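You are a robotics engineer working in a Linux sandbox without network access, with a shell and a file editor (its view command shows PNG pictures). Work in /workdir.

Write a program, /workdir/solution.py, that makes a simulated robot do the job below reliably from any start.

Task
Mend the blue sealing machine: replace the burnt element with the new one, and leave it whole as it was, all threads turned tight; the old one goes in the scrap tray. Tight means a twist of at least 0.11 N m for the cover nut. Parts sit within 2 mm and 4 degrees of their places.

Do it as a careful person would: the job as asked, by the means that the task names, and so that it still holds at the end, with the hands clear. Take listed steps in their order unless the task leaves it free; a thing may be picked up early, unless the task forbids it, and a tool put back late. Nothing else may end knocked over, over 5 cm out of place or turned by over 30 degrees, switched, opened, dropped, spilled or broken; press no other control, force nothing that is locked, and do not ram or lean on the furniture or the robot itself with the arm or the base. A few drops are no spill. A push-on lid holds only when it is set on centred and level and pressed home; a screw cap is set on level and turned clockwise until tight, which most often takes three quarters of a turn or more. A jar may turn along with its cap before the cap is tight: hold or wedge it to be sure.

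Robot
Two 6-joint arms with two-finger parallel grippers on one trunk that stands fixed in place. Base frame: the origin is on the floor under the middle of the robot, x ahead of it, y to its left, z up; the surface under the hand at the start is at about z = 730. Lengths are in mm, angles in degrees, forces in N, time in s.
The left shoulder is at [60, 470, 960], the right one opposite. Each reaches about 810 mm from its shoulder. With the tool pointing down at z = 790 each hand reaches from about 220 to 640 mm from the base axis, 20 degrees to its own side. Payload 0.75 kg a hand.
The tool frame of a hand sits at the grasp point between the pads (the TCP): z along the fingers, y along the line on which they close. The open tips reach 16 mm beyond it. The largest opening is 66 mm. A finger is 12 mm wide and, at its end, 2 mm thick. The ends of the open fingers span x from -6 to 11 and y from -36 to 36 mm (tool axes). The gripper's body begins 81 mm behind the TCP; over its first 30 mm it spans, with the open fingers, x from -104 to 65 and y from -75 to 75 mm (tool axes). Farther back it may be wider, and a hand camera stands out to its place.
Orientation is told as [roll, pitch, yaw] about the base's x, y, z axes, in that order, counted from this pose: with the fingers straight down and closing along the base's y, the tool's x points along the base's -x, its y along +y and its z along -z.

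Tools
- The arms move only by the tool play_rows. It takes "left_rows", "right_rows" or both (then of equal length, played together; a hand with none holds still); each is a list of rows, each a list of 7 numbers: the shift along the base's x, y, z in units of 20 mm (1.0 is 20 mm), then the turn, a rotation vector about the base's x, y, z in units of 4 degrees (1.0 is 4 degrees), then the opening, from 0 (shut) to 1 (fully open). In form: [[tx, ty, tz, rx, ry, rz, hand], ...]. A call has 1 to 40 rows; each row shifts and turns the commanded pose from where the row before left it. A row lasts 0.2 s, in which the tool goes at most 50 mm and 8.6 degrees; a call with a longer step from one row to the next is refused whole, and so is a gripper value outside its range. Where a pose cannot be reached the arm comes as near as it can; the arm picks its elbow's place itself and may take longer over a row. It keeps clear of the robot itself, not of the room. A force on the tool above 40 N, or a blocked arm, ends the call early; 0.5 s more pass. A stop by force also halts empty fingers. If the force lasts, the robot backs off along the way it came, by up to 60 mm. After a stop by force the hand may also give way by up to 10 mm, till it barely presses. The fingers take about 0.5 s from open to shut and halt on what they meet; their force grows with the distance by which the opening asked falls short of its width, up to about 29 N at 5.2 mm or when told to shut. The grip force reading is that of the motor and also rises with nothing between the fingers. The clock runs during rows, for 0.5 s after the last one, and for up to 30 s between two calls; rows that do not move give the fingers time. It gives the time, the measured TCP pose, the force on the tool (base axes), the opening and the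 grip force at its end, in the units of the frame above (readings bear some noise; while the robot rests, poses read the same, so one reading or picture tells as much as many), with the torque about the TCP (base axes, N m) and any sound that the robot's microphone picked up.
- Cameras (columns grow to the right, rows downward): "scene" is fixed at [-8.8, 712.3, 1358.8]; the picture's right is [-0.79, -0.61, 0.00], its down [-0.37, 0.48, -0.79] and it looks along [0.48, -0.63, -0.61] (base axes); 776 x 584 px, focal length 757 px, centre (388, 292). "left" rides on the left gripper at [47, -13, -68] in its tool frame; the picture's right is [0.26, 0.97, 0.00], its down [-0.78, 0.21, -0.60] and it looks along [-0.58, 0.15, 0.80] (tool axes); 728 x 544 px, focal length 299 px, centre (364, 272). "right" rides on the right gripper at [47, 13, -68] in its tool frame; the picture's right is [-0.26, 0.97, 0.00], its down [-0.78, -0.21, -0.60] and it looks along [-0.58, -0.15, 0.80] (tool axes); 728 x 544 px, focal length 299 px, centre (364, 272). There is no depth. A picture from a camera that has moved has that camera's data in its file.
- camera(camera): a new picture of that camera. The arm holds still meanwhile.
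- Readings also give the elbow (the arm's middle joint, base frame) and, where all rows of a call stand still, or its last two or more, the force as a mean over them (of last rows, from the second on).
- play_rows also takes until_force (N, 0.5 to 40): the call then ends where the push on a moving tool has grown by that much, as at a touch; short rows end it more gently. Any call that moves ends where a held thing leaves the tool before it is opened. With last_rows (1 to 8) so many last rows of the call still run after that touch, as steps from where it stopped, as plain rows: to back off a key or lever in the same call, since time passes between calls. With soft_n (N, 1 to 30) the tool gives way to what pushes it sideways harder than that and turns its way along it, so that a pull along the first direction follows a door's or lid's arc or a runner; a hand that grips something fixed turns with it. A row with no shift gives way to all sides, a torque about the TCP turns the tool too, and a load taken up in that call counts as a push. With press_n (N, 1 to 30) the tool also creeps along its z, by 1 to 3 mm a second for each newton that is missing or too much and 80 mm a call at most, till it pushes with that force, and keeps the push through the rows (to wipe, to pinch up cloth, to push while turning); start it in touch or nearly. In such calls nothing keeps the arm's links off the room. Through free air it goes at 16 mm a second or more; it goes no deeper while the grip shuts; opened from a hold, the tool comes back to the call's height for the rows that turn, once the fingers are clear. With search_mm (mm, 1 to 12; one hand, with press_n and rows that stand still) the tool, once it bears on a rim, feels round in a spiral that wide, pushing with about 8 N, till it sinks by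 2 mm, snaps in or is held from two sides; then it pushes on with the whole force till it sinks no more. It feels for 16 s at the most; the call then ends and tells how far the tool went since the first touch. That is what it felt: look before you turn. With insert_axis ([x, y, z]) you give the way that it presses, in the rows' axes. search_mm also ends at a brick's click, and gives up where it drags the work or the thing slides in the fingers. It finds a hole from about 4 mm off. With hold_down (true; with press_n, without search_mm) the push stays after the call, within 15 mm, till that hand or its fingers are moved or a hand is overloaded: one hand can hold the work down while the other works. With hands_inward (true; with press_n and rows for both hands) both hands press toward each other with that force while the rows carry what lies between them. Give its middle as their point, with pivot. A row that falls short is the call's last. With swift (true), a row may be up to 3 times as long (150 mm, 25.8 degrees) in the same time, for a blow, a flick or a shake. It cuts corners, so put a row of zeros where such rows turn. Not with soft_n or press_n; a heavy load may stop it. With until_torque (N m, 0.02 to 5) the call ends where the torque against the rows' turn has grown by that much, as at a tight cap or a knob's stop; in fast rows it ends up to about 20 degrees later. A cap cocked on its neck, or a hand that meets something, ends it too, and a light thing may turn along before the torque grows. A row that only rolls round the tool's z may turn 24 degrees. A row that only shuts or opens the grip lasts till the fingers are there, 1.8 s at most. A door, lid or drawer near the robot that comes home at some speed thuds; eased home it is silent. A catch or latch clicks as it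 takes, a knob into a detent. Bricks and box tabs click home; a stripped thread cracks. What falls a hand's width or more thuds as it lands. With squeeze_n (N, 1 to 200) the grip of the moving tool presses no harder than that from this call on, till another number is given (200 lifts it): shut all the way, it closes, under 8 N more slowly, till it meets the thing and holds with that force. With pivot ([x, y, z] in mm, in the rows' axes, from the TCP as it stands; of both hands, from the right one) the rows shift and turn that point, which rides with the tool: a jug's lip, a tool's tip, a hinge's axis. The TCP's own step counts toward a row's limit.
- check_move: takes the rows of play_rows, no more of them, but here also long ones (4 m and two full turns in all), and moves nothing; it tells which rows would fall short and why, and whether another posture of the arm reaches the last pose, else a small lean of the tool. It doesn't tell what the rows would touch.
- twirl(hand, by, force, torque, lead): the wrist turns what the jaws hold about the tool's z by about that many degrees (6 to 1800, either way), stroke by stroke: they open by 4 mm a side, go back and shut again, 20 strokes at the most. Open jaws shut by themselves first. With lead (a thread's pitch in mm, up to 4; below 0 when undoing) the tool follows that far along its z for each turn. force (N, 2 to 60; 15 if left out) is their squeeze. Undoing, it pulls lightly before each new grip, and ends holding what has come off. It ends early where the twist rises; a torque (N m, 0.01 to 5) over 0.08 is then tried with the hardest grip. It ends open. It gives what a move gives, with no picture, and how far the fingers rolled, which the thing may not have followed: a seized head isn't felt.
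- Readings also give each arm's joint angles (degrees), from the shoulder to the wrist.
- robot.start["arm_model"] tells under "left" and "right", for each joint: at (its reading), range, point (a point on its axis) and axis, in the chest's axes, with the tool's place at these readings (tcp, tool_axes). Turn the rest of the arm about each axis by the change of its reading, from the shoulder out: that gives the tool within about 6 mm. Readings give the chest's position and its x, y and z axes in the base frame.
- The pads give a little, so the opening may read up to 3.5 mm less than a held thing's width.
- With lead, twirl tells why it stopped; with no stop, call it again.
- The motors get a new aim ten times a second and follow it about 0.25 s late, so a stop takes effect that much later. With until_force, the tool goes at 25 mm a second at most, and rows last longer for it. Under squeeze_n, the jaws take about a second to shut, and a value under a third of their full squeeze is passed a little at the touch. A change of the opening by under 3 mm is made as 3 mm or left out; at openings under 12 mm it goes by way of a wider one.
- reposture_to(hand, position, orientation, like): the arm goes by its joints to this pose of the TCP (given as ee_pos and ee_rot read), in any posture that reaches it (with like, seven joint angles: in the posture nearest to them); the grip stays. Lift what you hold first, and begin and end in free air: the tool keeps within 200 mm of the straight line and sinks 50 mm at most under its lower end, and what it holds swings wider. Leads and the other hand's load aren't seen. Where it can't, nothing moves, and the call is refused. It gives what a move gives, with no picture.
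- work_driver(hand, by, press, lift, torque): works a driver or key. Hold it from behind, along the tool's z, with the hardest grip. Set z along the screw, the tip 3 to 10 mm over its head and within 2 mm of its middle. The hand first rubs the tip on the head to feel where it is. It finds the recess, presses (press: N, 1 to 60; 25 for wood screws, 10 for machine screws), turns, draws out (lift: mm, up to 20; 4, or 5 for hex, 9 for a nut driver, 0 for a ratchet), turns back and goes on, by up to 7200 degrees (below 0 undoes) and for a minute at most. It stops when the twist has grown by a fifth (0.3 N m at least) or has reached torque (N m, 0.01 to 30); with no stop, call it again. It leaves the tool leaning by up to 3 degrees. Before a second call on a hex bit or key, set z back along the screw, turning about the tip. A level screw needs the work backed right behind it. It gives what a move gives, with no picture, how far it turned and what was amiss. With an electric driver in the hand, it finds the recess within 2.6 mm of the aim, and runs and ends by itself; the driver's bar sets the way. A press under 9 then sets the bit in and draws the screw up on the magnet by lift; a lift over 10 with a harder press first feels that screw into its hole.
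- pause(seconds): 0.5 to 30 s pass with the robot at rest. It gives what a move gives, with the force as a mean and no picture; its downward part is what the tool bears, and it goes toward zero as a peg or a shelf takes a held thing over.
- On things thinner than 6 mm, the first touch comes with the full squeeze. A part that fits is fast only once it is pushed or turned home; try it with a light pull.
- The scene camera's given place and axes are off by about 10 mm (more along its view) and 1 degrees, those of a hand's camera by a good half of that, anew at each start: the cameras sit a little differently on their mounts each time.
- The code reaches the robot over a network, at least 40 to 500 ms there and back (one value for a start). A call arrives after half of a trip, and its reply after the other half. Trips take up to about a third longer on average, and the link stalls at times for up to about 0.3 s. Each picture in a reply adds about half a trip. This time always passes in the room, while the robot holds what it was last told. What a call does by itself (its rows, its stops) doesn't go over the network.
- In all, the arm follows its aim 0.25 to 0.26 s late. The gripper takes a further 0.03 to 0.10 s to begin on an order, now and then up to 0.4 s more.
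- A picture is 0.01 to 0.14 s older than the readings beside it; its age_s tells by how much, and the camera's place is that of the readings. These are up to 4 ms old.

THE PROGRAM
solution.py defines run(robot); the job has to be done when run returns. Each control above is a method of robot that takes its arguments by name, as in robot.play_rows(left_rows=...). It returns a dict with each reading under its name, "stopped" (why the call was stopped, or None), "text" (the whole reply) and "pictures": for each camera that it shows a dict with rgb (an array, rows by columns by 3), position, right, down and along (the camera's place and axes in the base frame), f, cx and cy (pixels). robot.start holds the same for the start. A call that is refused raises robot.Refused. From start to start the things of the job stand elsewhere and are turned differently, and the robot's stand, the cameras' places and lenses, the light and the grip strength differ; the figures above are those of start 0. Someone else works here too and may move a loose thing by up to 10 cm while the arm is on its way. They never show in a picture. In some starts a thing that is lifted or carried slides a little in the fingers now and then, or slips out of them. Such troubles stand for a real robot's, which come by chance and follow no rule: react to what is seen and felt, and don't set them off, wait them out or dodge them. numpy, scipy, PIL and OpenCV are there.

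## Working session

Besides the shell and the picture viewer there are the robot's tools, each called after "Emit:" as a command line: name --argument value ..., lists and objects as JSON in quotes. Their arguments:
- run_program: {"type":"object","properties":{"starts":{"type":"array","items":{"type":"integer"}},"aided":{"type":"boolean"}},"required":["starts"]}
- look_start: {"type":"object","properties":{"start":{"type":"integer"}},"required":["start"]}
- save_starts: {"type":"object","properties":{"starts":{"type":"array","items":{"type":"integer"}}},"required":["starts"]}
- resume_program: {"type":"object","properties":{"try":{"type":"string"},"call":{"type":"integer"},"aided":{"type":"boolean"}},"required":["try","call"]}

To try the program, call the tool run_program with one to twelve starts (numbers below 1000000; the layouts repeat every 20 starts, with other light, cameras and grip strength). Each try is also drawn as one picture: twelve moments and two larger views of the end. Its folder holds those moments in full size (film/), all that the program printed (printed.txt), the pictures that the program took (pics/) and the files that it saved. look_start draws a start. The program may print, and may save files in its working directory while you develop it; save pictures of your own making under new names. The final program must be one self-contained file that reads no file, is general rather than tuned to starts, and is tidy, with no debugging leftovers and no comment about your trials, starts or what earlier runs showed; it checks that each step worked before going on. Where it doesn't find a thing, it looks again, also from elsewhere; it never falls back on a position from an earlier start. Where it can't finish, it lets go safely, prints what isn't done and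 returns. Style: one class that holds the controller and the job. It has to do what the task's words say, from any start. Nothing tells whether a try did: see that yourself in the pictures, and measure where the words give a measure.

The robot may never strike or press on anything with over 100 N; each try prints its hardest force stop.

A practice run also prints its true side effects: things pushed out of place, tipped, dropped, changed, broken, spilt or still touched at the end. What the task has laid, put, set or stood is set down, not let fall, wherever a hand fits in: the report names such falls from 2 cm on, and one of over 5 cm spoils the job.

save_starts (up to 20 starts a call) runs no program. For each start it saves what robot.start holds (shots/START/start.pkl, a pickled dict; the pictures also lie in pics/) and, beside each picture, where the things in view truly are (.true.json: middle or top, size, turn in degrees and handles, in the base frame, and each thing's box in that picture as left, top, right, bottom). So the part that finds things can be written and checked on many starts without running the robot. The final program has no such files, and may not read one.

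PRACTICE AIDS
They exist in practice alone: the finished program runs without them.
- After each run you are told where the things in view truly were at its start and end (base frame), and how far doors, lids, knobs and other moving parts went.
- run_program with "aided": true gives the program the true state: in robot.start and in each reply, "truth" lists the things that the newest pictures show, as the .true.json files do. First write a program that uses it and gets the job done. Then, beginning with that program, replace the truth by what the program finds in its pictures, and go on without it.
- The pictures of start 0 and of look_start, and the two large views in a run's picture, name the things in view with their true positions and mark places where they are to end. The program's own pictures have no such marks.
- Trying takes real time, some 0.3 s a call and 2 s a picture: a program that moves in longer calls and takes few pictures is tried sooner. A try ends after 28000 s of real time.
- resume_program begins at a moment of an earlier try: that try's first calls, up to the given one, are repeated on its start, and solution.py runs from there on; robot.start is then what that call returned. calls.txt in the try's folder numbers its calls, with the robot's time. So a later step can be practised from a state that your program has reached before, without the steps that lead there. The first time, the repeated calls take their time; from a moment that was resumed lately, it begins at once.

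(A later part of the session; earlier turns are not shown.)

```bash
cd /workdir; sed -n 296,612p dev/job.py
```

```text
    def shapes(self, name, wanted):
        """A body's shapes; those whose outlines are not wanted, or are covered, only hide others."""
        mounted = {part for part, carrier in self.carriers.items() if carrier == "sealer"}
        if name != "sealer" and name not in mounted:
            mounted = set()
        return [shape if wanted and not mounted.intersection(shape["under"]) else {**shape, "colour": None}
                for shape in SHAPES[kind(name)]]

    def fit_view(self, view, doubts, covariance=None, reaches=(6, 4, 3)):
        """Steps for the doubted poses that fit a hand picture, their covariance, and outlines expected and found."""
        names = self.bodies()
        owners = [self.owner(name, doubts) for name in names]
        bodies = [self.shapes(name, owner) for name, owner in zip(names, owners)]

        def poses(x, which=names):
            layout = self.layout(dict(zip(doubts, x.reshape(-1, 6))))
            back = inverse(layout["camera"])
            return [back @ layout[name] for name in which]

        start = np.zeros((len(doubts), 6))
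        for index, name in enumerate(doubts):
            if name in names:
                placed = poses(start)
                scene = [(shape, pose) for body, pose in zip(bodies, placed) for shape in body]
                own = [(shape, pose) for body, pose, owner in zip(bodies, placed, owners) if owner == name
                       for shape in body if shape["colour"]]
                start[index] = best_step(view, own, scene, placed[names.index(name)], doubts[name])
        if covariance is None:
            covariance = np.diag(np.maximum(np.ravel(list(doubts.values())), 1e-3) ** 2)
        x, covariance, expected, found = fit(view, bodies, poses, start.ravel(), covariance, reaches)
        return dict(zip(doubts, x.reshape(-1, 6))), covariance, dict(zip(doubts, zip(expected, found)))

    def look(self, name="sealer", doubt=None, view=None, least=0.45):
        """Corrects the pose of a body from a hand picture, and tells whether so much of its outline shows.

        The sealer's pose is corrected with it, unless the body lies apart on the board.
        Bodies that should show and do not are noted as absent.
        """
        usual = HELD if self.carriers[name] == "tool" else ASKEW if tilt_of(self.poses[name]) > 2 else LOOSE
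        loose = {"cover": PLAY} if self.carriers.get("cover") == "sealer" and name != "cover" else {}
        doubts = {"board": LEVEL, "sealer": SLID, **loose, name: doubt or usual.get(kind(name), LOOSE[kind(name)])}
        self.poses["board"] = self.level
        steps, _, outlines = self.fit_view(view or self.picture(), doubts)
        bodies = {name} if self.carriers[name] == "board" else {name, "sealer"}
        shown = {body for body in bodies if share_found(*outlines[body]) > (least if body == name else 0.45)}
        self.absent = {body for body in bodies - shown if outlines[body][0].sum() > 12}
        if outlines["sealer"][1].sum() < 50:
            shown.discard("sealer")
        for body in shown.union(["board"] if shown else [], loose if "sealer" in shown else []):
            self.poses[body] = self.poses[body] @ nudge(steps[body])
        return name in shown

    def free_of_twin(self, name, places):
        """Whether a part could be at these places without being where its like is known to be."""
        if TWINS.get(name) not in self.carriers:
            return True
        return np.linalg.norm(places - self.where(TWINS[name])[:3, 3], axis=-1) > 1.7 * half_size(name)[0]

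    def rests(self, name):
        """Whether a loose part is borne by what stands under it, neither sunk into that nor in the air."""
        points = apply(self.where(name), dots((0,), np.linspace(-1, 1, 9) * half_size(name)[1], 0))
        return abs((points[:, 2] - self.ground(points, name)).min()) < 18

    def best_fit(self, name, carrier, poses, doubt, view):
        """Fits a body to a picture from each of some poses; gives the best share of outline and that pose."""
        kept, results = (dict(self.poses), dict(self.carriers)), [(0.0, None)]
        for pose in poses:
            self.poses[name], self.carriers[name] = pose, carrier
            for scale, reaches in ((1, (14, 10, 6, 4)), (0.5, (6, 4, 3))):
                steps, _, outlines = self.fit_view(view, {name: np.array(doubt) * scale}, reaches=reaches)
                self.poses[name] = self.poses[name] @ nudge(steps[name])
            if carrier == "tool" or name not in HOMES or (self.rests(name) and
                                                          self.free_of_twin(name, self.where(name)[:3, 3])):
                results.append((share_found(*outlines[name], max(half_size(name)[1], 12)), self.poses[name]))
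        self.poses, self.carriers = kept
        return max(results, key=lambda result: result[0])

    def scorer(self, view, marks):
        layout = self.layout()
        screens = [(shape, inverse(layout["camera"]) @ layout[name]) for name in self.bodies()
                   if self.carriers[name] == "tool" for shape in SHAPES[kind(name)] if shape["hides"]]
        return mark_scorer(view, layout["camera"], marks, screens)

    def spot(self, name, view, centre, radius):
        """Seeks a loose thing round a place, by its colours and then its outline; gives that share and its pose."""
        colours = self.scorer(view, MARKS[kind(name)])

        def score(guesses):
            allowed = (self.radius(guesses) < REACH[1] + 60) & (guesses[:, 2] > -3)
            return colours(guesses) * allowed * self.free_of_twin(name, guesses[:, :3])

        yaw, swing = (yaw_of(self.where(name)), 45) if name == "sealer" else (0, 0 if kind(name) in ROUND else 90)
        guesses = scatter((*centre[:2], 0, 0, 0, yaw), (radius, radius, 0, 0, 0, swing), int(radius * 400))
        if name in HOMES:
            guesses[:, 2] = self.ground(guesses, name)
        share, pose = 0.0, None
        for rise, doubt in LYING[kind(name)]:
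            strides = np.multiply(doubt, (1, 1, doubt[3] > 0, 1, 1, 1))
            best = climb(score, guesses + (0, 0, rise, 0, 0, 0), strides, 4 if doubt[3] else 2)
            found = self.best_fit(name, "board", [guessed(g) for g, merit in zip(*best) if merit > 0.55], doubt, view)
            if found[0] > share + 0.03:
                share, pose = found
        if share and tilt_of(pose) < 3:
            pose, floor = flat(pose[:3, 3], yaw_of(pose)), self.ground(pose[:3, 3], name) if name in HOMES else 0
            if pose[2, 3] < floor + 5 and floor < 10:
                pose[2, 3] = floor
        return share, pose

    def view_from(self, place, height, yaw=0.0):
        """A picture from above a place on the board; empty fingers are opened for it."""
        pose = self.within_reach(flat((*place[:2], 0), yaw_of(self.where("sealer")) + yaw) @ upright((10, 0, 0)))
        self.travel(raised(pose, max(height, self.safe_height([pose, pose]))), None if self.holding() else 66.0)
        return self.picture()

    def lookouts(self):
        return apply(self.where("sealer"), [(x, y, 0) for x, y in LOOKOUTS])

    def confirm(self, name, pose):
        """Looks closely at where a loose thing should be, and takes its pose if it is there or near."""
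        height = 190 if name == "tray" else max(TRAVEL_Z, pose[2, 3] + 120)
        view = self.view_from(pose[:3, 3], height, 0 if self.radius(pose[:3, 3]) > REACH[0] - 30 else 90 * self.spin)
        if name in self.carriers and self.look(name, view=view):
            return True
        share, pose = self.spot(name, view, pose[:3, 3], 60)
        if share < 0.66:
            return False
        self.attach(name, "board", pose)
        return self.look(name, view=view)

    def locate(self, name):
        """Finds a loose thing: where it was, else round there, else anywhere on the board."""
        stands = [(place, 0) for place in self.lookouts()]
        if name in self.poses:
            last = self.where(name) if name in self.carriers else self.poses[name]
            if self.confirm(name, last):
                return
            stands[:0] = [(last[:3, 3], yaw) for yaw in (0, 110, -110)]
        for place, yaw in stands:
            view = self.view_from(place, 220, yaw)
            share, pose = self.spot(name, view, self.where("tool")[:3, 3], 260)
            if share > 0.4 and self.confirm(name, pose):
                return
        raise RuntimeError(f"the {name} was not found")

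    def find_room(self, name):
        """A bare place on the board where a part can be set down and taken up again."""
        half, held = half_size(name), self.holding() == name
        yaw = yaw_of(self.where(name if held and kind(name) in ROUND else "sealer"))
        marks = [("wood", patch(*np.maximum(half + 10, (22, 26))))]

        def leeway(room):
            tools = [self.grasps(name, room)[0], *([self.carrying(name, room)] if held else [])]
            if held and not self.reachable(raised(tools[-1], TRAVEL_Z)):
                return 0
            return min(13, *(self.clearance(tool, name) for tool in tools))

        lookouts = np.roll(self.lookouts(), 0 if kind(name) in ROUND else -1, axis=0)
        lookouts = lookouts[self.radius(lookouts) < REACH[1]]
        for (margin, spread), lookout in itertools.product(((22, 170), (9, 270)), lookouts):
            view = self.view_from(lookout, 220)
            self.look(view=view)
            rooms = scatter((*lookout, 0, 0, yaw), (spread, spread, 0, 0, 0, 0), 70 * spread)
            rooms = rooms[(self.radius(rooms) > REACH[0]) & (self.radius(rooms) < REACH[1])]
            rooms = rooms[self.scorer(view, marks)(rooms) > 0.93]
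            covered = rooms[:, None, :3] + apply(flat((0, 0, 0), yaw), patch(*half))
            rooms = rooms[self.ground(covered, name, margin).max(1) == 0]
            rooms = rooms[np.argsort(np.linalg.norm(rooms[:, :3] - lookout, axis=1))][:600]
            leeways = [leeway(guessed(room)) for room in rooms]
            if max(leeways, default=0) > margin / 3:
                return guessed(rooms[np.argmax(leeways)])
        raise RuntimeError(f"there is no room for the {name}")

    def room_for(self, name):
        """The room that a part has been given, while nothing else has got there; or else a new one."""
        room = self.rooms.get(name)
        if room is None or self.ground(apply(room, patch(*half_size(name))), name, 5).max() > room[2, 3] + 2:
            self.rooms[name] = self.find_room(name)
        return self.rooms[name]

    def sight_sealer(self, view, centre, radius):
        """How well the whole sealer shows in a picture, and its rough pose in the base frame."""
        guesses = scatter((*centre[:2], BOARD_Z, 0, 0, 0), (radius, radius, 0, 0, 0, 180), 150000)
        score = mark_scorer(view, view["pose"], MARKS["whole sealer"])
        (guess,), (merit,) = climb(score, guesses, (12, 12, 0, 0, 0, 6), 1)
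        return merit, guessed(guess)

    def balance(self, view):
        """Takes the colour cast out of later pictures, going by the board's wood."""
        pixels = project(view, apply(inverse(self.where("camera")), dots(range(-100, 100, 5), range(-300, 300, 5), 0)))
        rgb = pixels_at(view["soft"], pixels[((pixels > 0) & (pixels < view["size"])).all(1)][None])[0]
        red, _, blue = rgb.T
        wood = rgb[(red > 50) & (red < 250) & (red > 1.15 * blue) & (red < 2.5 * blue)]
        if len(wood) > 50:
            self.gains = self.gains * (unit(WOOD) / np.median(unit(wood), axis=0)).astype(np.float32)

    def calibrate(self, _):
        """Finds the sealer, and learns the joints' offsets and the camera's mount from several looks at it."""
        self.offsets, self.poses["cover"] = np.zeros(6), HOMES["cover"]
        for camera in ("scene", "left", "right"):
            merit, self.poses["board"] = self.sight_sealer(self.picture(camera), (400, 0), 400)
            if merit > 0.7:
                break
        else:
            raise RuntimeError("the sealer was not found")
        hand, idle = ("left", "right") if self.poses["board"][1, 3] > 0 else ("right", "left")
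        self.use_hand(idle)
        self.move(inverse(self.poses["board"]) @ upright((330, 470 * self.spin, 1040)))
        self.use_hand(hand)
        self.move(upright((0, 0, 210), 0 if abs(yaw_of(self.poses["board"])) < 90 else 180))
        view = self.picture()
        self.poses["board"] = self.sight_sealer(view, self.poses["board"][:3, 3], 150)[1]
        tool = inverse(self.poses["camera"])
        fingers = [(SHAPES[finger][0], tool @ self.poses[finger]) for finger in FINGERS]
        step = best_step(view, fingers, [], tool, (4, 4, 8, 0, 0, 0))
        self.poses["camera"] = nudge(-step) @ self.poses["camera"]
        doubts = {"joints": (1.5, 1.5, 1.5, 3, 3, 3), "camera": (4, 4, 6, 0.4, 0.4, 0.4),
                  "board": (25, 25, 5, 0.3, 0.3, 5), "cover": (0.7, 0.7, 0, 0, 0, 0.4), "sealer": STILL}
        covariance = np.diag(np.maximum(np.ravel(list(doubts.values())), 1e-3) ** 2)
        reaches = (30, 24, 16, 10, 6, 4, 3)
        for stand in (None, (0, 0, 150, 0, 66), (0, -20, 150, 80, 30), (-10, 0, 150, 170, 50), (0, 40, 140, -90, 20),
                      (-50, 110, 160, -40, 66), (-50, -90, 160, 20, 40), (0, 0, 130, 0, 66)):
            if stand:
                before, self.opening = self.angles, stand[4]
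                self.move(upright(stand[:3], stand[3]))
                covariance[:6, :6] += np.eye(6) * (0.02 + 0.006 * np.abs(self.angles - before)[:5].max()) ** 2
                view, reaches = self.picture(), (16, 10, 6, 4, 3, 3)
            steps, covariance, outlines = self.fit_view(view, doubts, covariance, reaches)
            if share_found(*outlines["sealer"]) < 0.3:
                raise RuntimeError("the sealer is not where it was seen")
            self.offsets = self.offsets + steps.pop("joints")
            for name, step in steps.items():
                self.poses[name] = self.poses[name] @ nudge(step)
            if not stand:
                self.balance(view)
        self.attach("trunk", "board", inverse(self.poses["board"]))
        self.level = self.poses["board"]

    # ---- handling parts ----

    def grasps(self, name, pose):
        """The tool poses that grip a part lying at this pose, the handiest first; the later ones lean."""
        point, pads = GRIPS[kind(name)][0], frame((2, 0, 10))
        if kind(name) in ROUND:
            yaw = yaw_of(self.where("sealer"))
            square = [upright(apply(pose, point), yaw + extra) for extra in (0, -90, 90, -45, 45, 180)]
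        else:
            first = 0 if abs(yaw_of(inverse(self.where("sealer")) @ pose)) < 90 else 180
            square = [pose @ flat((0, 0, 0), first + extra) @ upright(point, -90) for extra in (0, 180)]
        leans = [pads @ frame(axes=turn((0, lean, 0))) @ inverse(pads) for lean in (LEAN, -LEAN)]
        return square + [grasp @ lean for grasp in square for lean in leans if self.carriers[name] != "sealer"]

    def best_grasp(self, name, pose):
        """Which grasp to use: the first that is in reach and has room; round parts get another after a miss."""
        def merit(which, grasp):
            demerits = self.tried.count((name, which)) * self.lies(name) if kind(name) in ROUND else which > 0
            reached = self.reachable(grasp) + self.reachable(raised(grasp, max(TRAVEL_Z - grasp[2, 3], 25)))
            return min(self.clearance(grasp, name), 2.5) - 3 * demerits + 100 * reached
        return int(np.argmax([merit(*option) for option in enumerate(self.grasps(name, pose))]))

    def approach(self, name):
        """Brings the open fingers round a part, looking again and again on the way."""
        guide = "sealer" if self.carriers[name] == "sealer" else name
        self.locate(guide)
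        which = self.best_grasp(name, self.where(name))
        self.tried.append((name, which))
        if self.clearance(self.grasps(name, self.where(name))[which], name) < -8:
            raise RuntimeError(f"the hand has no room at the {name}")
        self.travel(backed(self.grasps(name, self.where(name))[which], 25), GRIPS[kind(name)][2])
        for height in (14, 0, None):
            self.look(guide)
            if guide in self.absent:
                raise RuntimeError(f"the {guide} is not where it was")
            grasp = self.grasps(name, self.where(name))[which]
            if height == 0 and kind(name) in STRIPS and grasp[2, 3] < TIP + 5:
                self.reach(grasp)
                self.press(4)
            elif height is not None:
                self.settle(backed(grasp, height), (1, 1, 1.5 if height else 1), tries=3)

    def pick(self, name):
        """Grips a part and lifts it free; a cap is pulled off its post."""
        self.approach(name)
        pose, width = self.where(name), GRIPS[kind(name)][1]
        self.grip(0, 200)
        if not width - 3.5 < self.sense("width") < width + 1.5:
            self.lose(name)
            raise RuntimeError(f"the fingers missed the {name}")
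        tool, carrier, self.source = self.where("tool"), self.carriers[name], pose
        self.attach(name, "tool", pose @ flat((0, 0, 0), yaw_of(inverse(pose) @ tool) + 90 * (kind(name) not in ROUND)))
        self.poses[name][1, 3] = 0
        for force in (13, 17, 21, 25) if name in CAPS and carrier == "sealer" else ():
            if gap(tool, self.where("tool"))[2] < 3:
                self.press(-force)
        risen = gap(tool, self.where("tool"))[2]
        self.follow(self.path_through([raised(tool, risen + height) for height in (4, 9, 16)], 3))
        self.check_hold()
        if name in NUTS and carrier == "sealer":
            self.look()
        if "sealer" in self.absent or gap(tool, self.where("tool"))[2] < 4:
            self.reach(tool)
            self.release(name, carrier, pose)
            raise RuntimeError(f"the {name} does not come free")
        self.tried = []
        if self.leans_in_hand(name):
            self.rooms.pop(name, None)

    def leans_in_hand(self, name):
        return tilt_of(self.poses[name]) > LEAN / 2

    def fetch(self, name):
        """Takes up a part that is to be fitted; if the hand has to lean for it, it is first moved into the open."""
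        self.pick(name)
        if self.leans_in_hand(name):
            self.put(name)
            self.pick(name)

    def dropped(self):
```

```bash
cd /workdir; cat dev/model.py; cat dev/m9.py; cat dev/final.sh dev/build.sh
```

```text
# ---- the things of the job and the arm ----

# The sealer's frame lies on the work board under the middle of its body, y away from the hinge, z up.
# A part's frame lies in the middle of its underside, y along its length. The robot's trunk is in the base frame.
BOARD_Z = 740.0
DECK, PLATE, BED, STRIP = 57.0, 59.0, 63.0, 67.0
RIDGE_TOP, STUD_TOP, POST_TOP = 70.0, 71.5, 75.0
THREAD, PITCH = 6.0, 1.0
STUDS = [(-28.0, 42.0), (28.0, -42.0)]
POSTS = [(0.0, 88.0), (0.0, -88.0)]
NUTS, CAPS, ELEMENTS = ("nut 1", "nut 2"), ("cap 1", "cap 2"), ("old element", "new element")
OLD, NEW = ELEMENTS
HOMES = {**{nut: frame((*stud, PLATE)) for nut, stud in zip(NUTS, STUDS)},
         **{cap: frame((*post, STRIP)) for cap, post in zip(CAPS, POSTS)},
         "cover": frame((0, 0, DECK)), OLD: frame((0, 0, BED)), NEW: frame((0, 0, BED))}

BODY = box((-40, -135, 0), (40, 135, DECK), 4)
EYELETS = [lathe([(5.75, 3.9), (5.75, 4)], post, 24) for post in POSTS]
TIP = 16.0
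FINGER_END = np.array([(-2.15, 0.26, TIP), (7.75, 0.26, TIP), (8.15, 1.5, TIP), (-2.15, 1.5, TIP),
                       (-5.45, 0.26, -14), (10.25, 0.26, -14), (14.45, 13.75, -14), (-5.45, 13.75, -14)])
FINGER_ROOT = np.array([*FINGER_END[4:], (-20, 0.26, -60), (15, 0.26, -60), (27, 36, -45), (-11, 36, -45)])
FINGER_LINK = np.array(box((-14, 8, -70), (12, 62, -24)))
FINGERS = {"finger 0": -1, "finger 1": 1}
SHAPES = {
    "sealer": [
        solid(BODY, "blue", lambda x, y, z: (z > 8) & (abs(y) > 75)),
        solid(BODY, "blue", lambda x, y, z: (z > 8) & (abs(y) <= 75), hides=False, under=("cover",)),
        solid(box((-21, -137, DECK), (21, -115, 109))),
        solid(box((-16, -365, 86), (16, -115, 116))),
        solid(box((-8, -325, 110), (8, -180, 134))),
        solid(box((-51, -102, 18), (-40, -78, 42))),
        solid(box((-4.3, -98, BED - 1), (4.3, 98, BED)), "not blue", under=ELEMENTS),
        *(solid(lathe([(2.4, BED), (2.4, 72), (1.3, POST_TOP)], post, 20), "brown", lambda x, y, z: z > BED + 1,
                under=ELEMENTS, spacing=1) for post in POSTS),
        *(solid(lathe([(3, DECK), (3, STUD_TOP - 0.7), (2.3, STUD_TOP)], stud, 20), "not blue",
                lambda x, y, z: z > DECK + 3, under=("cover",), spacing=1) for stud in STUDS)],
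    "nut": [solid(lathe([(10.75, 4.8), (11.15, 5.3), (11.15, 16.3), (10.75, 17)]), "any"),
            solid(lathe([(3.1, 16.9), (3.1, 17)], sides=20), "dark", hides=False, spacing=1)],
    "cap": [solid(lathe([(7.65, 0), (7.97, 13.7), (7.1, 15)]), "red")],
    "cover": [
        solid(box((-38, -70, 0), (38, 70, 2)), "steel", lambda x, y, z: (abs(x) > 13) & (abs(x) < 35)),
        solid(box((-38, -70, 0), (38, 70, 2)), "steel", lambda x, y, z: abs(x) > 37, hides=False, under=("cover",)),
        solid(box((-11, -70, 2), (11, 70, RIDGE_TOP - DECK)), "brown", lambda x, y, z: (z > 12.9) & (abs(y) < 69)),
        *(solid(lathe([(3.8, 0.9), (3.8, 1.1)], stud, 24), "any", hides=False, under=("cover",), spacing=1)
          for stud in STUDS)],
    "old": [solid(box((-7, -98, 0), (7, 98, 4)), "dark", under=(OLD,)),
            *(solid(eyelet, "yellow", hides=False, under=CAPS, spacing=1) for eyelet in EYELETS)],
    "new": [solid(box((-7, -98, 0), (7, 98, 4))),
            solid(box((-7, -98, 3.9), (7, 98, 4)), "pale", hides=False, under=("cover",)),
            *(solid(eyelet, "not pale", hides=False, under=CAPS) for eyelet in EYELETS),
            *(solid(lathe([(2.85, 3.9), (2.85, 4)], post, 20), "dark", hides=False, under=(NEW,), spacing=0.7)
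              for post in POSTS)],
    "blocks": [solid(box((-5, y - 5, -14), (5, y + 5, -0.5))) for y in (-60, 60)],
    "trunk": [solid(box((-200, -700, BOARD_Z), (180, 700, 850)), spacing=100)],
    "tray": [solid([p for x in (-30, 30) for y in (-115, 115) for p in lathe([(10, 0), (10, 22)], (x, y), 16)],
                   "yellow", lambda x, y, z: z > 21, hides=False),
             solid(box((-35, -120, 0), (35, 120, 4)))],
    **{finger: [solid(FINGER_END * (1, side, 1), "dark", lambda x, y, z: (z > -13.9) & ((x > 0) | (abs(y) < 0.3))),
                solid(FINGER_ROOT * (1, side, 1)), solid(FINGER_LINK * (1, side, 1))]
       for finger, side in FINGERS.items()},
}
# For each kind of thing: colours, and points in its frame that show them.
MARKS = {
    "whole sealer": [("blue", dots((-30, -18, 18, 30), (-105, -85, 80, 95, 110, 125), DECK)),
                     ("blue", dots((-12, 12), (-135, -150, -165, -180), 100)),
                     ("not blue", dots((-20, 0, 20), (-50, -25, 0, 25, 50), 65) + dots((0,), (230, 260), 65)),
                     ("red", dots((0,), (-88, 88), 78))],
    "sealer": [("blue", dots((-34, -20, 20, 34), (-108, -90, 80, 104, 128), DECK)), ("not blue", rim(50, 145, DECK))],
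    "nut": [("grey", lathe([(7, 17)], sides=12)), ("not grey", lathe([(21, 17)], sides=16))],
    "cap": [("red", lathe([(4, 15)], sides=8)), ("not red", lathe([(17, 15)], sides=16))],
    "cover": [("grey", dots((-33, -18, 18, 33), range(-64, 65, 16), 2)), ("not grey", rim(45, 77, 2)),
              ("brown", dots((-6, 6), range(-64, 65, 16), 13))],
    "old": [("dim", dots((-3, 3), range(-75, 76, 15), 4)), ("not dim", rim(13, 105, 4)),
            ("yellow", dots((-4, 4), (-88, 88), 4))],
    "new": [("pale", dots((-4, 4), range(-75, 76, 15), 4)), ("not pale", dots((-13, 13), range(-90, 91, 20), 4)),
            ("pale", dots((-4, 4), (-78, 78), 4)),
            ("not pale", dots((-3, 3), (-104, 104), 4) + dots((0,), (-88, 88), 4))],
    "tray": [("yellow", rim(32, 117, 20)), ("not yellow", rim(50, 135, 20))],
}
WOOD = np.array([168.0, 148.0, 112.0])
TWINS = {name: other for pair in (NUTS, CAPS, ELEMENTS) for name, other in (pair, pair[::-1])}

# For each kind of part: the grasp point in its frame, its width and the opening to come with.
GRIPS = {"nut": ((2, 0, 22), 22.5, 32), "cap": ((0, 0, 19), 16, 27), "cover": ((0, 0, 21), 22, 34),
         "old": ((0, 0, 13.5), 14, 26), "new": ((0, 48, 13.5), 14, 26)}
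# Heights of a part's underside: where it meets the tips of its pins, and where it comes to rest on them.
SEATS = {"nut": (STUD_TOP - 0.8, PLATE + THREAD), "cap": (POST_TOP, STRIP), "cover": (STUD_TOP, DECK),
         "new": (POST_TOP, BED)}
STROKE = 334.0  # the wrist's longest turn
TIGHT = 0.12  # N m
LEAN = 22.0  # of the hand, where it cannot come square to a part
TRAVEL_Z = 145.0
REACH = (260.0, 560.0)  # level distances from the shoulder at which the hand works well
# Places round the sealer from which the board is looked over.
LOOKOUTS = [(-165, 40), (-10, 240), (-110, -330), (-90, 60), (-110, -130), (-110, 260), (70, 100), (70, -150)]
STEPS = [("calibrate", "arm"), ("locate", "tray"), ("survey", NEW),
         *(("park", name) for name in (*NUTS, "cover", *CAPS)), ("scrap", OLD),
         *(("fit", name) for name in (NEW, *CAPS, "cover")), *(("tighten", nut) for nut in NUTS), ("inspect", "sealer")]

# The arm: which of the seven readings are joints, and per joint the range left spare, its dead band,
# the lead that bears the arm's weight (all degrees) and its stiffness (N m a radian).
DOWN = np.diag([-1.0, 1.0, -1.0])
JOINTS = [0, 1, 3, 4, 5, 6]
SPARE = np.array([3, 3, 3, 3, 3, 10])
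FRICTION = np.array([0.22, 0.65, 0.35, 0.25, 0.12, 0.42])
SAG = np.array([0.0, -0.68, -0.5, 0.0, 0.0, 0.0])
STIFFNESS = np.array([43.0, 265.0, 250.0, 10.0, 37.0, 10.4])
WRIST = np.eye(6)[5]
STILL = np.zeros(6)

# How far a body may be from where it is believed to be: mm along, and degrees about, its own axes.
LEVEL = (0, 0, 1.2, 0.3, 0.3, 0)
SLID = (2.5, 2.5, 0, 0, 0, 1.0)
PLAY = (0.6, 0.6, 0, 0, 0, 0.3)
ROUND = ("nut", "cap")
STRIPS = ("old", "new")
LOOSE = {**dict.fromkeys(ROUND, (3, 3, 0.3, 0, 0, 0)), **dict.fromkeys(STRIPS, (3, 3, 1, 0, 0, 1.5)),
         "cover": (3, 3, 0.3, 0, 0, 1.5), "tray": (4, 4, 0.3, 0, 0, 2), "sealer": SLID}
ASKEW = {**dict.fromkeys(STRIPS, (3, 3, 2, 1.5, 0, 1.5)), "cover": (3, 3, 2, 1.5, 1.5, 1.5)}
HELD = {**dict.fromkeys(ROUND, (2, 0.3, 1, 0, 0, 0)), **dict.fromkeys((*STRIPS, "cover"), (0.5, 2, 1, 1, 0.3, 0.5))}
SLIPPED = {**dict.fromkeys(ROUND, (5, 0, 4, 0, 4, 0)), **dict.fromkeys((*STRIPS, "cover"), (0, 5, 3, 4, 0, 0))}
SEATED = {"nut": (0.3, 0.3, 2, 0, 0, 0), "cap": (0.3, 0.3, 2, 0, 0, 0), "cover": (1, 1, 1, 0.5, 0.5, 0.6),
          "new": (0.4, 0.4, 1, 1, 0, 0.2)}
# The ways in which a thing that is sought may lie: how high over the ground, and how far from that it may be.
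LYING = {**dict.fromkeys(ROUND, [(0, (4, 4, 5, 0, 0, 0))]),
         **dict.fromkeys(STRIPS, [(0, (4, 6, 2, 0, 0, 2)), (14, (4, 6, 2, 0, 0, 2)), (5, (4, 6, 8, 4, 0, 2))]),
         **dict.fromkeys(("tray", "sealer"), [(0, (6, 6, 0, 0, 0, 2))]),
         "cover": [(0, (6, 6, 2, 0, 0, 3)), (0, (6, 6, 8, 5, 5, 3))]}


def kind(name):
    return name if name in SHAPES else name.split()[0]


def upright(position, yaw=0.0):
    """Pose of the tool pointing straight down."""
    return flat(position, yaw) @ frame(axes=DOWN)


def half_size(name):
    return np.abs(SHAPES[kind(name)][0]["corners"][:, :2]).max(0)


def hand_points(opening):
    """Points over the fingers and the gripper's body, in the tool's frame."""
    finger = [corners[:4] + share * (corners[4:] - corners[:4])
              for corners in (FINGER_END, FINGER_ROOT) for share in np.linspace(0, 1, 9)]
    link = dots((-18, 18), (0, 8, 17, 26), -16) + dots((-18, 18), (34, 42), -35)
    finger = np.vstack([*finger, link]) + (0, opening / 2, 0)
    return np.vstack([finger, finger * (1, -1, 1), dots(np.linspace(-104, 65, 12), np.linspace(-75, 75, 11), -81)])

def resumed(robot):
    import glob
    for f in glob.glob("/workdir/runs/*/*.pkl"):
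        if "/look" in f or not any(w in f for w in WANT):
            continue
        d = _pickle.load(open(f, "rb"))
        now = d["state"]["now"]
        if abs(now["t"] - robot.start["t"]) < 3 and np.linalg.norm(np.subtract(now[d["state"]["hand"] + "_ee_pos"], robot.start[d["state"]["hand"] + "_ee_pos"])) < 2:
            print("resumed", f)
            return Dev(robot, f[len("/workdir/runs/"):-4])
    raise SystemExit("no checkpoint")


WANT = ["056_start203/scrap_oldelement.", "056_start204/scrap_oldelement."]


def run(robot):
    d = resumed(robot)
    plain = d.seat_pose
    def biased(bias):
        def seat_pose(name, height, shift=(0, 0)):
            pivot = d.where("sealer") @ frame((0, 88, 0))
            return pivot @ flat((0, 0, 0), bias) @ inverse(pivot) @ plain(name, height, shift)
        return seat_pose
    for bias in (1.1, -1.1, 0.6, 1.3, -1.4, 0, 0.9):
        Dev.seat_pose = staticmethod(biased(bias))
        c, before = d.robot.calls, d.where("sealer")
        log("== bias", bias)
        r = d.attempt(d.fit, NEW)
        print(bias, r, "calls", d.robot.calls - c, gap(before, d.where("sealer")))
        if r:
            d.attempt(d.recover)
#!/bin/bash
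cd /workdir; cat dev/vis.py dev/model.py dev/job.py dev/mfinal.py > solution.py; python3 -m py_compile solution.py
#!/bin/bash
# build.sh main.py : solution.py = library + debug wrapper + main
cd /workdir; cat dev/vis.py dev/model.py dev/job.py dev/debug.py $1 > solution.py; python3 -m py_compile solution.py
```

```bash
cd /workdir; cat dev/vis.py; cat dev/debug.py
```

```text
"""Mends the blue sealing machine: takes it apart, scraps the burnt element, fits the new one and closes it again.

Things are found by their colours and then measured by laying the outlines of their shapes on the pictures' edges.
Lengths are in mm, angles in degrees, forces in N; a pose is a 4 x 4 matrix.
"""
import itertools

import cv2
import numpy as np
from scipy.spatial import ConvexHull
from scipy.spatial.transform import Rotation


# ---- poses ----

def turn(vector):
    """Rotation matrix of a rotation vector in degrees."""
    return Rotation.from_rotvec(vector, degrees=True).as_matrix()


def turn_vector(matrix):
    return Rotation.from_matrix(matrix).as_rotvec(degrees=True)


def frame(position=(0, 0, 0), axes=None):
    pose = np.eye(4)
    pose[:3, 3] = position
    if axes is not None:
        pose[:3, :3] = axes
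    return pose


def nudge(step):
    """Pose of a six-vector: a shift in mm and a rotation vector in degrees."""
    return frame(step[:3], turn(step[3:]))


def gap(start, end):
    """The shift and the turn that lead from one pose to another."""
    return np.r_[end[:3, 3] - start[:3, 3], turn_vector(end[:3, :3] @ start[:3, :3].T)]


def between(start, end, share):
    step = gap(start, end) * share
    return frame(start[:3, 3] + step[:3], turn(step[3:]) @ start[:3, :3])


def flat(position, yaw=0.0):
    """A level pose."""
    return frame(position, turn((0, 0, yaw)))


def yaw_of(pose):
    return np.degrees(np.arctan2(-pose[0, 1], pose[1, 1]))


def raised(pose, height):
    return frame((0, 0, height)) @ pose


def backed(tool, distance):
    return tool @ frame((0, 0, -distance))


def tilt_of(pose):
    return np.degrees(np.arccos(min(abs(pose[2, 2]), 1.0)))


def inverse(pose):
    return frame(-pose[:3, :3].T @ pose[:3, 3], pose[:3, :3].T)


def apply(pose, points):
    return np.asarray(points, float) @ pose[:3, :3].T + pose[:3, 3]


def unit(vectors):
    return vectors / np.maximum(np.linalg.norm(vectors, axis=-1, keepdims=True), 1e-12)


# ---- shapes and their outlines in a picture ----

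def solid(corners, colour=None, keep=None, hides=True, under=(), spacing=1.5):
    """A convex shape: its faces, and points along its edges that may show as its outline.

    The outline is an edge of the colour, where keep(x, y, z) holds and no part named in under covers it.
    """
    corners = np.asarray(corners, float)
    hull = ConvexHull(corners)
    samples = []
    for face, neighbours in enumerate(hull.neighbors):
        for k, other in enumerate(neighbours):
            first, second = hull.equations[face, :3], hull.equations[other, :3]
            if other < face or first @ second > 1 - 1e-7:
                continue
            a, b = corners[np.delete(hull.simplices[face], k)]
            length = np.linalg.norm(b - a)
            count = int(np.ceil(length / spacing))
            for t in (np.arange(count) + 0.5) / count:
                samples.append([*(a + t * (b - a)), *((b - a) / length), *first, *second, length / count / spacing])
    samples = np.array(samples)
    samples = samples[samples[:, 12] > 0.05]
    if keep is not None:
        samples = samples[keep(*samples[:, :3].T)]
    return {"planes": np.unique(hull.equations.round(6), axis=0), "samples": samples, "corners": corners,
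            "colour": colour, "hides": hides, "under": under}


def box(low, high, radius=0.0):
    """The corners of a box with rounded edges."""
    low, high = np.array(low, float) + radius, np.array(high, float) - radius
    arc = np.radians(np.linspace(0, 90, 5))
    octant = np.array([[np.cos(a) * np.cos(b), np.sin(a) * np.cos(b), np.sin(b)] for a in arc for b in arc])
    signs = np.array([[x, y, z] for x in (-1, 1) for y in (-1, 1) for z in (-1, 1)])
    points = [np.where(sign < 0, low, high) + radius * octant * sign for sign in signs]
    return np.unique(np.vstack(points).round(6), axis=0)


def lathe(profile, at=(0, 0), sides=40):
    """The corners of a round body with a profile of radii and heights."""
    angles = np.arange(sides) * 2 * np.pi / sides
    return [[at[0] + r * np.cos(a), at[1] + r * np.sin(a), z] for r, z in profile for a in angles]


def project(view, points):
    return points[..., :2] / np.maximum(points[..., 2:], 1e-3) * view["f"] + view["centre"]


def rays(view, pixels):
    slopes = (np.asarray(pixels, float) - view["centre"]) / view["f"]
    return np.concatenate([slopes, np.ones_like(slopes[..., :1])], axis=-1)


def hidden(shape, pose, points):
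    """Which of the points (camera frame) lie behind or within the shape."""
    back = inverse(pose)
    eye, normals, offsets = back[:3, 3], shape["planes"][:, :3], shape["planes"][:, 3]
    rate = (apply(back, points) - eye) @ normals.T
    rate[np.abs(rate) < 1e-9] = 1e-9
    cross = -(normals @ eye + offsets) / rate
    enter = np.where(rate < 0, cross, 0).max(axis=1)
    leave = np.where(rate > 0, cross, 1).min(axis=1)
    return np.maximum(enter, 0) < np.minimum(leave, 1)


def outline(view, shape, pose, scene):
    """The visible outline of a shape: body points, pixels, outward normals and weights."""
    s = shape["samples"]
    sight = inverse(pose)[:3, 3] - s[:, :3]
    s = s[((s[:, 6:9] * sight).sum(1) > 0) != ((s[:, 9:12] * sight).sum(1) > 0)]
    points = apply(pose, s[:, :3])
    pixels = project(view, points)
    inside = (points[:, 2] > 10) & (pixels > 5).all(1) & (pixels < view["size"] - 6).all(1)
    s, points, pixels = s[inside], points[inside], pixels[inside]
    along = project(view, points + 0.1 * s[:, 3:6] @ pose[:3, :3].T) - pixels
    normals = unit(along[:, ::-1] * [1, -1])
    plane = np.cross(points, s[:, 3:6] @ pose[:3, :3].T)
    plane *= np.sign((plane * ((s[:, 6:9] + s[:, 9:12]) @ pose[:3, :3].T)).sum(1))[:, None]
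    normals *= np.sign((normals * plane[:, :2]).sum(1))[:, None]
    weights = s[:, 12] * np.minimum(np.linalg.norm(along, axis=1) * 4, 1)
    seen = np.ones(len(s), bool)
    for side in (-3, 3):
        probes = rays(view, pixels + side * normals) * (points[:, 2:] * 0.975 - 1)
        for other, other_pose in scene:
            if other is not shape and other["hides"] and seen.any():
                seen[seen] = ~hidden(other, other_pose, probes[seen])
    return s[seen, :3], pixels[seen], normals[seen], weights[seen]


def shade(rgb, colour):
    """How much pixels look like a colour; a step of 1 is a clear edge."""
    if colour.startswith("not "):
        return 1 - shade(rgb, colour[4:])
    r, g, b = np.moveaxis(rgb, -1, 0)
    total = r + g + b + 25
    if colour == "dark":
        return -np.log(np.maximum(r, b) + 15) / 0.55
    if colour == "pale":
        return np.log(np.minimum(r, b) + 15) / 0.55
    if colour == "wood":
        return np.minimum(shade(rgb, "brown") * 2, 1) * shade(rgb, "not yellow") * shade(rgb, "not red")
    return np.clip({"blue": (b - r) / total / 0.17,
                    "red": ((r - g) / total - 0.12) / 0.16,
                    "yellow": ((g - b) / total - 0.11) / 0.07,
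                    "brown": ((r - b) / total - 0.03) / 0.1,
                    "dim": (125 - np.maximum(r, b)) / 30,
                    "grey": (0.11 - np.maximum(np.abs(r - b), 2 * g - r - b) / total) / 0.07}[colour], 0, 1)


def contrast(inner, outer, colour):
    """How clear an edge of the colour there is between two sets of pixels; steel is grey or mirrors anything."""
    if colour == "any":
        return np.linalg.norm(np.log((inner + 15) / (outer + 15)), axis=-1) / 0.55
    if colour == "steel":
        return np.maximum(contrast(inner, outer, "grey"), np.minimum(contrast(inner, outer, "any") / 2, 0.55))
    return shade(inner, colour) - shade(outer, colour)


def pixels_at(image, pixels):
    return cv2.remap(image, pixels.clip(-9, 9999).astype(np.float32), None, cv2.INTER_LINEAR,
                     borderMode=cv2.BORDER_REPLICATE)


def find_edges(view, pixels, normals, colour, reach):
    """Distance along each normal to the edge of the colour, and how clear that edge is."""
    steps = np.arange(-2 * reach - 8, 2 * reach + 9) / 2
    across = normals[:, None, ::-1] * [1, -1]
    grid = pixels[:, None] + steps[None, :, None] * normals[:, None]
    profile = sum(pixels_at(view["rgb"], grid + side * across) for side in (-1, 0, 1)) / 3
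    middle = np.arange(8, len(steps) - 8)
    drop = sum(contrast(profile[:, middle - k], profile[:, middle + k], colour) for k in range(1, 6)) / 5
    best = np.argmax(drop * np.exp(-0.5 * (steps[middle] / (1.2 * reach)) ** 2), axis=1)
    rows = np.arange(len(pixels))[:, None]
    clear = drop[rows[:, 0], best]
    at = middle[best]
    for _ in range(2):
        window = profile[rows, at[:, None] + np.arange(-4, 5)]
        change = np.diff(window, axis=1)
        rate = np.maximum((change * (window[:, -1:] - window[:, :1])).sum(2), 0) ** 2 + 1e-9
        offsets = steps[at] + (rate * np.arange(-3.5, 4)).sum(1) / rate.sum(1) / 2
        at = np.clip(np.rint((offsets - steps[0]) * 2).astype(int), 4, len(steps) - 5)
    return offsets, np.clip((clear - 0.2) / 0.4, 0, 1)


def best_step(view, shapes, scene, pivot, doubt):
    """The step of a frame, on a grid as wide as the doubt, that lays the shapes in it best on edges."""
    pitches = np.maximum(np.array(doubt) / 4, 1.0)
    counts = (2.5 * np.array(doubt) / pitches).astype(int)
    cells = np.prod(2 * counts + 1)
    chosen = np.random.default_rng(0).choice(cells, min(cells, 6000), replace=False)
    steps = (np.stack(np.unravel_index(chosen, 2 * counts + 1), axis=1) - counts) * pitches
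    turns, score = turn(steps[:, 3:]), np.full(len(steps), 1e-3)
    for shape, pose in shapes:
        points, _, normals, weights = (values[::3] for values in outline(view, shape, pose, scene))
        if len(points):
            moved = apply(inverse(pivot) @ pose, points) @ turns.transpose(0, 2, 1) + steps[:, None, :3]
            pixels = project(view, apply(pivot, moved))
            inner, outer = (pixels_at(view["soft"], pixels + side * normals) for side in (-3, 3))
            score += np.clip(contrast(inner, outer, shape["colour"]), 0, 1) @ weights
    return steps[np.argmax(score * np.exp(-0.01 * ((steps / np.maximum(doubt, 0.1)) ** 2).sum(1)))]


def fit(view, bodies, poses, start, covariance, reaches):
    """Lays the outlines of bodies on the edges of a picture.

    poses(x) gives each body's pose in the camera frame; x holds six-vectors, expected at zero with this covariance.
    Returns x, its new covariance, and for each shift in x the length of outline that tells of it: expected and found.
    """
    x, known = start, np.linalg.inv(covariance)
    for reach in reaches:
        placed = poses(x)
        moved = [poses(x + step) for step in 1e-3 * np.eye(len(x))]
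        scene = [(shape, pose) for body, pose in zip(bodies, placed) for shape in body]
        edges = []
        for index, body in enumerate(bodies):
            for shape in (shape for shape in body if shape["colour"]):
                points, pixels, normals, lengths = outline(view, shape, placed[index], scene)
                if len(points):
                    gaps, clear = find_edges(view, pixels, normals, shape["colour"], reach)
                    shifts = np.array([project(view, apply(other[index], points)) - pixels for other in moved])
                    slopes = (shifts * normals).sum(2).T / 1e-3
                    edges.append((gaps, slopes, lengths, lengths * clear))
        if not edges:
            return start, covariance, *np.zeros((2, len(x) // 6, 3))
        gaps, slopes, lengths, weights = map(np.concatenate, zip(*edges))
        step, scale = np.zeros(len(x)), max(0.7, reach / 4)
        for _ in range(8):
            trust = weights / (1 + ((gaps - slopes @ step) / scale) ** 2) ** 1.5 / scale
            information = known + slopes.T @ (slopes * trust[:, None])
            step = np.linalg.solve(information, slopes.T @ (trust * gaps) - known @ x)
        x = x + step
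    found = weights * (np.abs(gaps - slopes @ step) < 1.3)
    tells = unit(slopes.reshape(len(gaps), -1, 6)[..., :3].round(4)) ** 2
    return x, np.linalg.inv(information), np.tensordot(lengths, tells, 1), np.tensordot(found, tells, 1)


def share_found(expected, found, least=12):
    """How much of an outline was found; little if it is short, or if nothing of it shows where the body ends."""
    return min(found.sum() / max(expected.sum(), least), 0.2 + (found[1] + 2) / (expected[1] + 2))


# ---- seeking a thing by its colours ----

def guessed(guess):
    """Pose of a guess: a position, two tilts and a yaw."""
    return frame(guess[:3], Rotation.from_euler("xyz", guess[3:], degrees=True).as_matrix())


def scatter(middle, extents, count):
    """Guesses strewn evenly round a middle."""
    return middle + np.random.default_rng(0).uniform(-1, 1, (count, 6)) * extents


def likeness(view, colour):
    """How much each pixel looks like a colour, from 0 to 1; pale is what is paler than its surroundings."""
    if colour.startswith("not "):
        return 1 - likeness(view, colour[4:])
    if colour != "pale":
        return shade(view["soft"], colour)
    around = cv2.medianBlur(view["soft"].clip(0, 255).astype(np.uint8), 81).astype(np.float32)
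    return np.clip(2.5 * contrast(view["soft"], around, colour) - 0.5, 0, 1)


def mark_scorer(view, camera, marks, screens=()):
    """A function that tells, for guesses of a thing's pose, how well the picture shows its marks.

    A mark is a colour and points in the thing's frame. Points behind a screen or off the picture count a little.
    """
    coarse = np.stack(np.meshgrid(*(np.arange(2, size, 4) for size in view["size"])), axis=-1)
    blind = np.zeros(coarse.shape[:2], np.uint8)
    for shape, pose in screens:
        blind |= hidden(shape, pose, 1000 * rays(view, coarse.reshape(-1, 2))).reshape(blind.shape)
    blind = cv2.resize(blind, view["size"].tolist(), interpolation=cv2.INTER_NEAREST)
    planes = [np.pad(np.where(blind, 0.4, likeness(view, colour)), 1, constant_values=0.4) for colour, _ in marks]
    back = inverse(camera)

    def score(guesses):
        if len(guesses) > 10000:
            return np.concatenate([score(part) for part in np.array_split(guesses, 20)])
        axes = back[:3, :3] @ Rotation.from_euler("xyz", guesses[:, 3:], degrees=True).as_matrix()
        scores = np.ones(len(guesses))
        for plane, (_, points) in zip(planes, marks):
            pixels = project(view, np.array(points) @ axes.transpose(0, 2, 1) + apply(back, guesses[:, None, :3]))
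            pixels = np.rint(pixels.clip(-1, view["size"])).astype(int) + 1
            scores *= 0.05 + 0.95 * plane[pixels[..., 1], pixels[..., 0]].mean(1)
        return scores ** (1 / len(marks))

    return score


def leaders(guesses, scores, count):
    """So many of the best guesses that differ in place or face opposite ways, and their scores."""
    chosen, left = [], np.argsort(-scores)[:20000]
    while len(left) and len(chosen) < count:
        chosen.append(left[0])
        apart = guesses[left] - guesses[left[0]]
        left = left[(np.hypot(apart[:, 0], apart[:, 1]) > 18) | (np.cos(np.radians(apart[:, 5])) < -0.5)]
    return guesses[chosen], scores[chosen]


def climb(score, guesses, strides, count):
    """Improves the best guesses by random steps that get shorter; gives so many leaders."""
    chance = np.random.default_rng(0)
    guesses, scores = leaders(guesses, score(guesses), 60)
    for share in 0.85 ** np.arange(16):
        trials = guesses[:, None] + share * np.array(strides) * chance.normal(size=(len(guesses), 40, 6))
        trials[:, 0] = guesses
        scores = score(trials.reshape(-1, 6)).reshape(len(guesses), -1)
        guesses, scores = trials[np.arange(len(trials)), scores.argmax(1)], scores.max(1)
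    return leaders(guesses, scores, count)


def dots(xs, ys, z):
    return [(x, y, z) for x in xs for y in ys]


def patch(x, y):
    """Points all over a rectangle on the ground."""
    return dots(np.linspace(-x, x, 9), np.linspace(-y, y, 13), 0)


def rim(x, y, z):
    """Points round a rectangle, as many on its ends as on its sides."""
    shares = np.linspace(-0.85, 0.85, 7)
    return dots((-x, x), shares * y, z) + dots(shares * x, (-y, y), z)


import os as _os
import pickle as _pickle
import traceback as _traceback
from PIL import Image as _Image
np.set_printoptions(precision=2, suppress=True, linewidth=200)
_log = None


def log(*a):
    global _log
    _log = _log or open("log.txt", "w", buffering=1)
    print(*a, file=_log)


class Counted:
    def __init__(self, robot, calls=0):
        self._robot, self.calls, self.start, self.Refused = robot, calls, robot.start, robot.Refused
        self.truth = {}

    def __getattr__(self, name):
        def call(**k):
            self.calls += 1
            reply = getattr(self._robot, name)(**k)
            if reply.get("truth"):
                self.truth = reply["truth"]
            skip = ("stops so far", "t:", "left_", "right_", "chest", "left joints", "right joints")
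            text = " | ".join(l for l in reply["text"].split("\n") if l.strip() and not l.startswith(skip))
            if text and name != "camera":
                log(f"   [{self.calls}] {text[:300]}")
            return reply
        return call


def draw(view, bodies, placed, scale=2):
    image = cv2.resize(view["rgb"], None, fx=scale, fy=scale, interpolation=cv2.INTER_CUBIC).clip(0, 255).astype(np.uint8)
    scene = [(s, p) for b, p in zip(bodies, placed) for s in b]
    for shape, pose in scene:
        if shape["colour"]:
            for p in outline(view, shape, pose, scene)[1]:
                cv2.circle(image, tuple(np.rint(((p + .5) * scale - .5) * 16).astype(int)), 10, (0, 255, 0), -1, cv2.LINE_AA, 4)
    return image


class Dev(Mender):
    shots = 0
    trace = False

    def __init__(self, robot, state=None):
        if state is None:
            super().__init__(Counted(robot))
        else:
            d = _pickle.load(open("/workdir/runs/" + state + ".pkl", "rb"))
            self.__dict__.update(d["state"])
            self.robot = Counted(robot, d.get("calls", 0))
            Dev.shots = d.get("shots", 0)
            self.__dict__.setdefault("rooms", {})
            self.__dict__.setdefault("absent", set())
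            self.__dict__.setdefault("tried", [])
            self.ranges = np.array(robot.start["arm_model"][self.hand]["range"])[JOINTS] if "arm_model" in robot.start else np.array([[-175, 175], [-104, 70], [2, 178], [-175, 175], [-105, 126], [-175, 175]])
            self.todo = [t for t in self.todo if not (t[0] == "fit" and t[1] in NUTS)]

    def truth(self, name):
        return [t["centre"] + [t["yaw"], t["tilt"]] for t in self.robot.truth if name in t["name"] and "yaw" in t and "centre" in t]

    def say(self, tag=""):
        tool = self.where("tool")
        rel = inverse(self.where("sealer")) @ tool
        log(f"{tag} [{self.robot.calls}] t={self.now['t']} p={rel[:3, 3]} yaw={yaw_of(rel):.1f} tilt={np.degrees(rel[:2, 2])} F={self.sense('contact_force')} M={self.sense('moment')} w={self.sense('width')} g={self.sense('gripper_force')} lag={self.aim - self.angles - SAG}")

    def steer(self, aims, rest=2, **options):
        stopped = super().steer(aims, rest, **options)
        if "sealer" in self.poses and hasattr(self, "angles"):
            self.say("      .")
        return stopped

    def state(self):
        state = {k: v for k, v in self.__dict__.items() if k not in ("robot", "now", "replies")}
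        state["replies"] = ""
        state["now"] = {k: v for k, v in self.now.items() if k not in ("pictures", "truth")}
        return state

    def dump(self, name, **more):
        _pickle.dump({"state": self.state(), "calls": self.robot.calls, "shots": Dev.shots, **more}, open(name + ".pkl", "wb"))

    def checkpoint(self, name):
        self.dump(name)
        log("== checkpoint", name, self.robot.calls, self.now["t"])

    def keep(self, view, **more):
        Dev.shots += 1
        slim = {k: v for k, v in view.items() if k not in ("rgb", "soft")}
        jpg = cv2.imencode(".jpg", view["rgb"].clip(0, 255).astype(np.uint8), [cv2.IMWRITE_JPEG_QUALITY, 96, cv2.IMWRITE_JPEG_SAMPLING_FACTOR, cv2.IMWRITE_JPEG_SAMPLING_FACTOR_444])[1]
        self.dump(f"look{Dev.shots:03d}", view=slim, jpg=jpg, truth=self.robot.truth, **more)

    quiet = False

    def fit_view(self, view, doubts, covariance=None, reaches=(6, 4, 3)):
        steps, covariance, outlines = super().fit_view(view, doubts, covariance, reaches)
        if not Dev.quiet:
            layout = self.layout(steps)
            self.keep(view, doubts=doubts, x=np.ravel(list(steps.values())), placed=[inverse(layout["camera"]) @ layout[n] for n in self.bodies()])
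            log(f"look {Dev.shots} [{self.robot.calls}]", " ".join(f"{n}:{share_found(*outlines[n]):.2f}/{outlines[n][0].sum():.0f}{s[np.array(doubts[n]) > 0]}" for n, s in steps.items()))
        return steps, covariance, outlines

    def best_fit(self, name, carrier, poses, doubt, view):
        Dev.quiet = True
        best = super().best_fit(name, carrier, poses, doubt, view)
        Dev.quiet = False
        pose = best[1] if best[1] is None else self.where(carrier) @ best[1]
        self.keep(view, spot=(name, (best[0], pose)))
        log(f"spot {Dev.shots} [{self.robot.calls}] {name} in {carrier} of {len(poses)} {best[0]:.2f}", pose is not None and f"{pose[:3, 3]} yaw {yaw_of(pose):.1f} tilt {tilt_of(pose):.1f}")
        return best

    def sight_sealer(self, *a):
        r = super().sight_sealer(*a)
        log("sight", r[0], r[1][:3, 3], yaw_of(r[1]))
        return r

    def truths(self):
        short = {"new element": "new", "non-stick cover": "cover", "terminal cap": "cap", "cover nut": "nut", "burnt element": "old", "blue sealing machine": "sealer", "scrap tray": "tray"}
        return " ".join(f"{short[t['name']]}({','.join(str(int(v)) for v in t['centre'])};{t['yaw']:.0f};{t['tilt']:.0f})" for t in self.robot.truth if t["name"] in short and "yaw" in t and "centre" in t)

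    def attempt(self, action, *arguments):
        def wrapped(*a):
            try:
                action(*a)
            except Exception as mishap:
                self.mishaps = getattr(self, "mishaps", 0) + 1
                log("== MISHAP", action.__name__, a, repr(mishap), " <- ".join(f.name for f in _traceback.extract_tb(mishap.__traceback__)[::-1]))
                log("   truth", self.truths())
                print(f"mishap t={self.now['t']:.0f} call {self.robot.calls}", action.__name__, *[x for x in a if isinstance(x, str)], str(mishap)[:90])
                self.checkpoint(f"mishap{self.mishaps}")
                raise
        result = super().attempt(wrapped, *arguments)
        if not result and self.todo and action.__name__ == self.todo[0][0]:
            log("   truth", self.truths())
            todo, self.todo = self.todo, self.todo[1:]
            self.checkpoint("_".join(todo[0]).replace(" ", ""))
            self.todo = todo
        return result

    def see_nut(self, nut):
        super().see_nut(nut)
        log(f"   rise {self.rise(nut):.2f}", self.truth("cover nut"), self.truth("blue"))

    def wrench(self, nut, by, pace, **options):
        result = super().wrench(nut, by, pace, **options)
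        log("   wrench", by, result, apply(inverse(self.where("tool")), self.where(nut)[:3, 3]))
        return result
```

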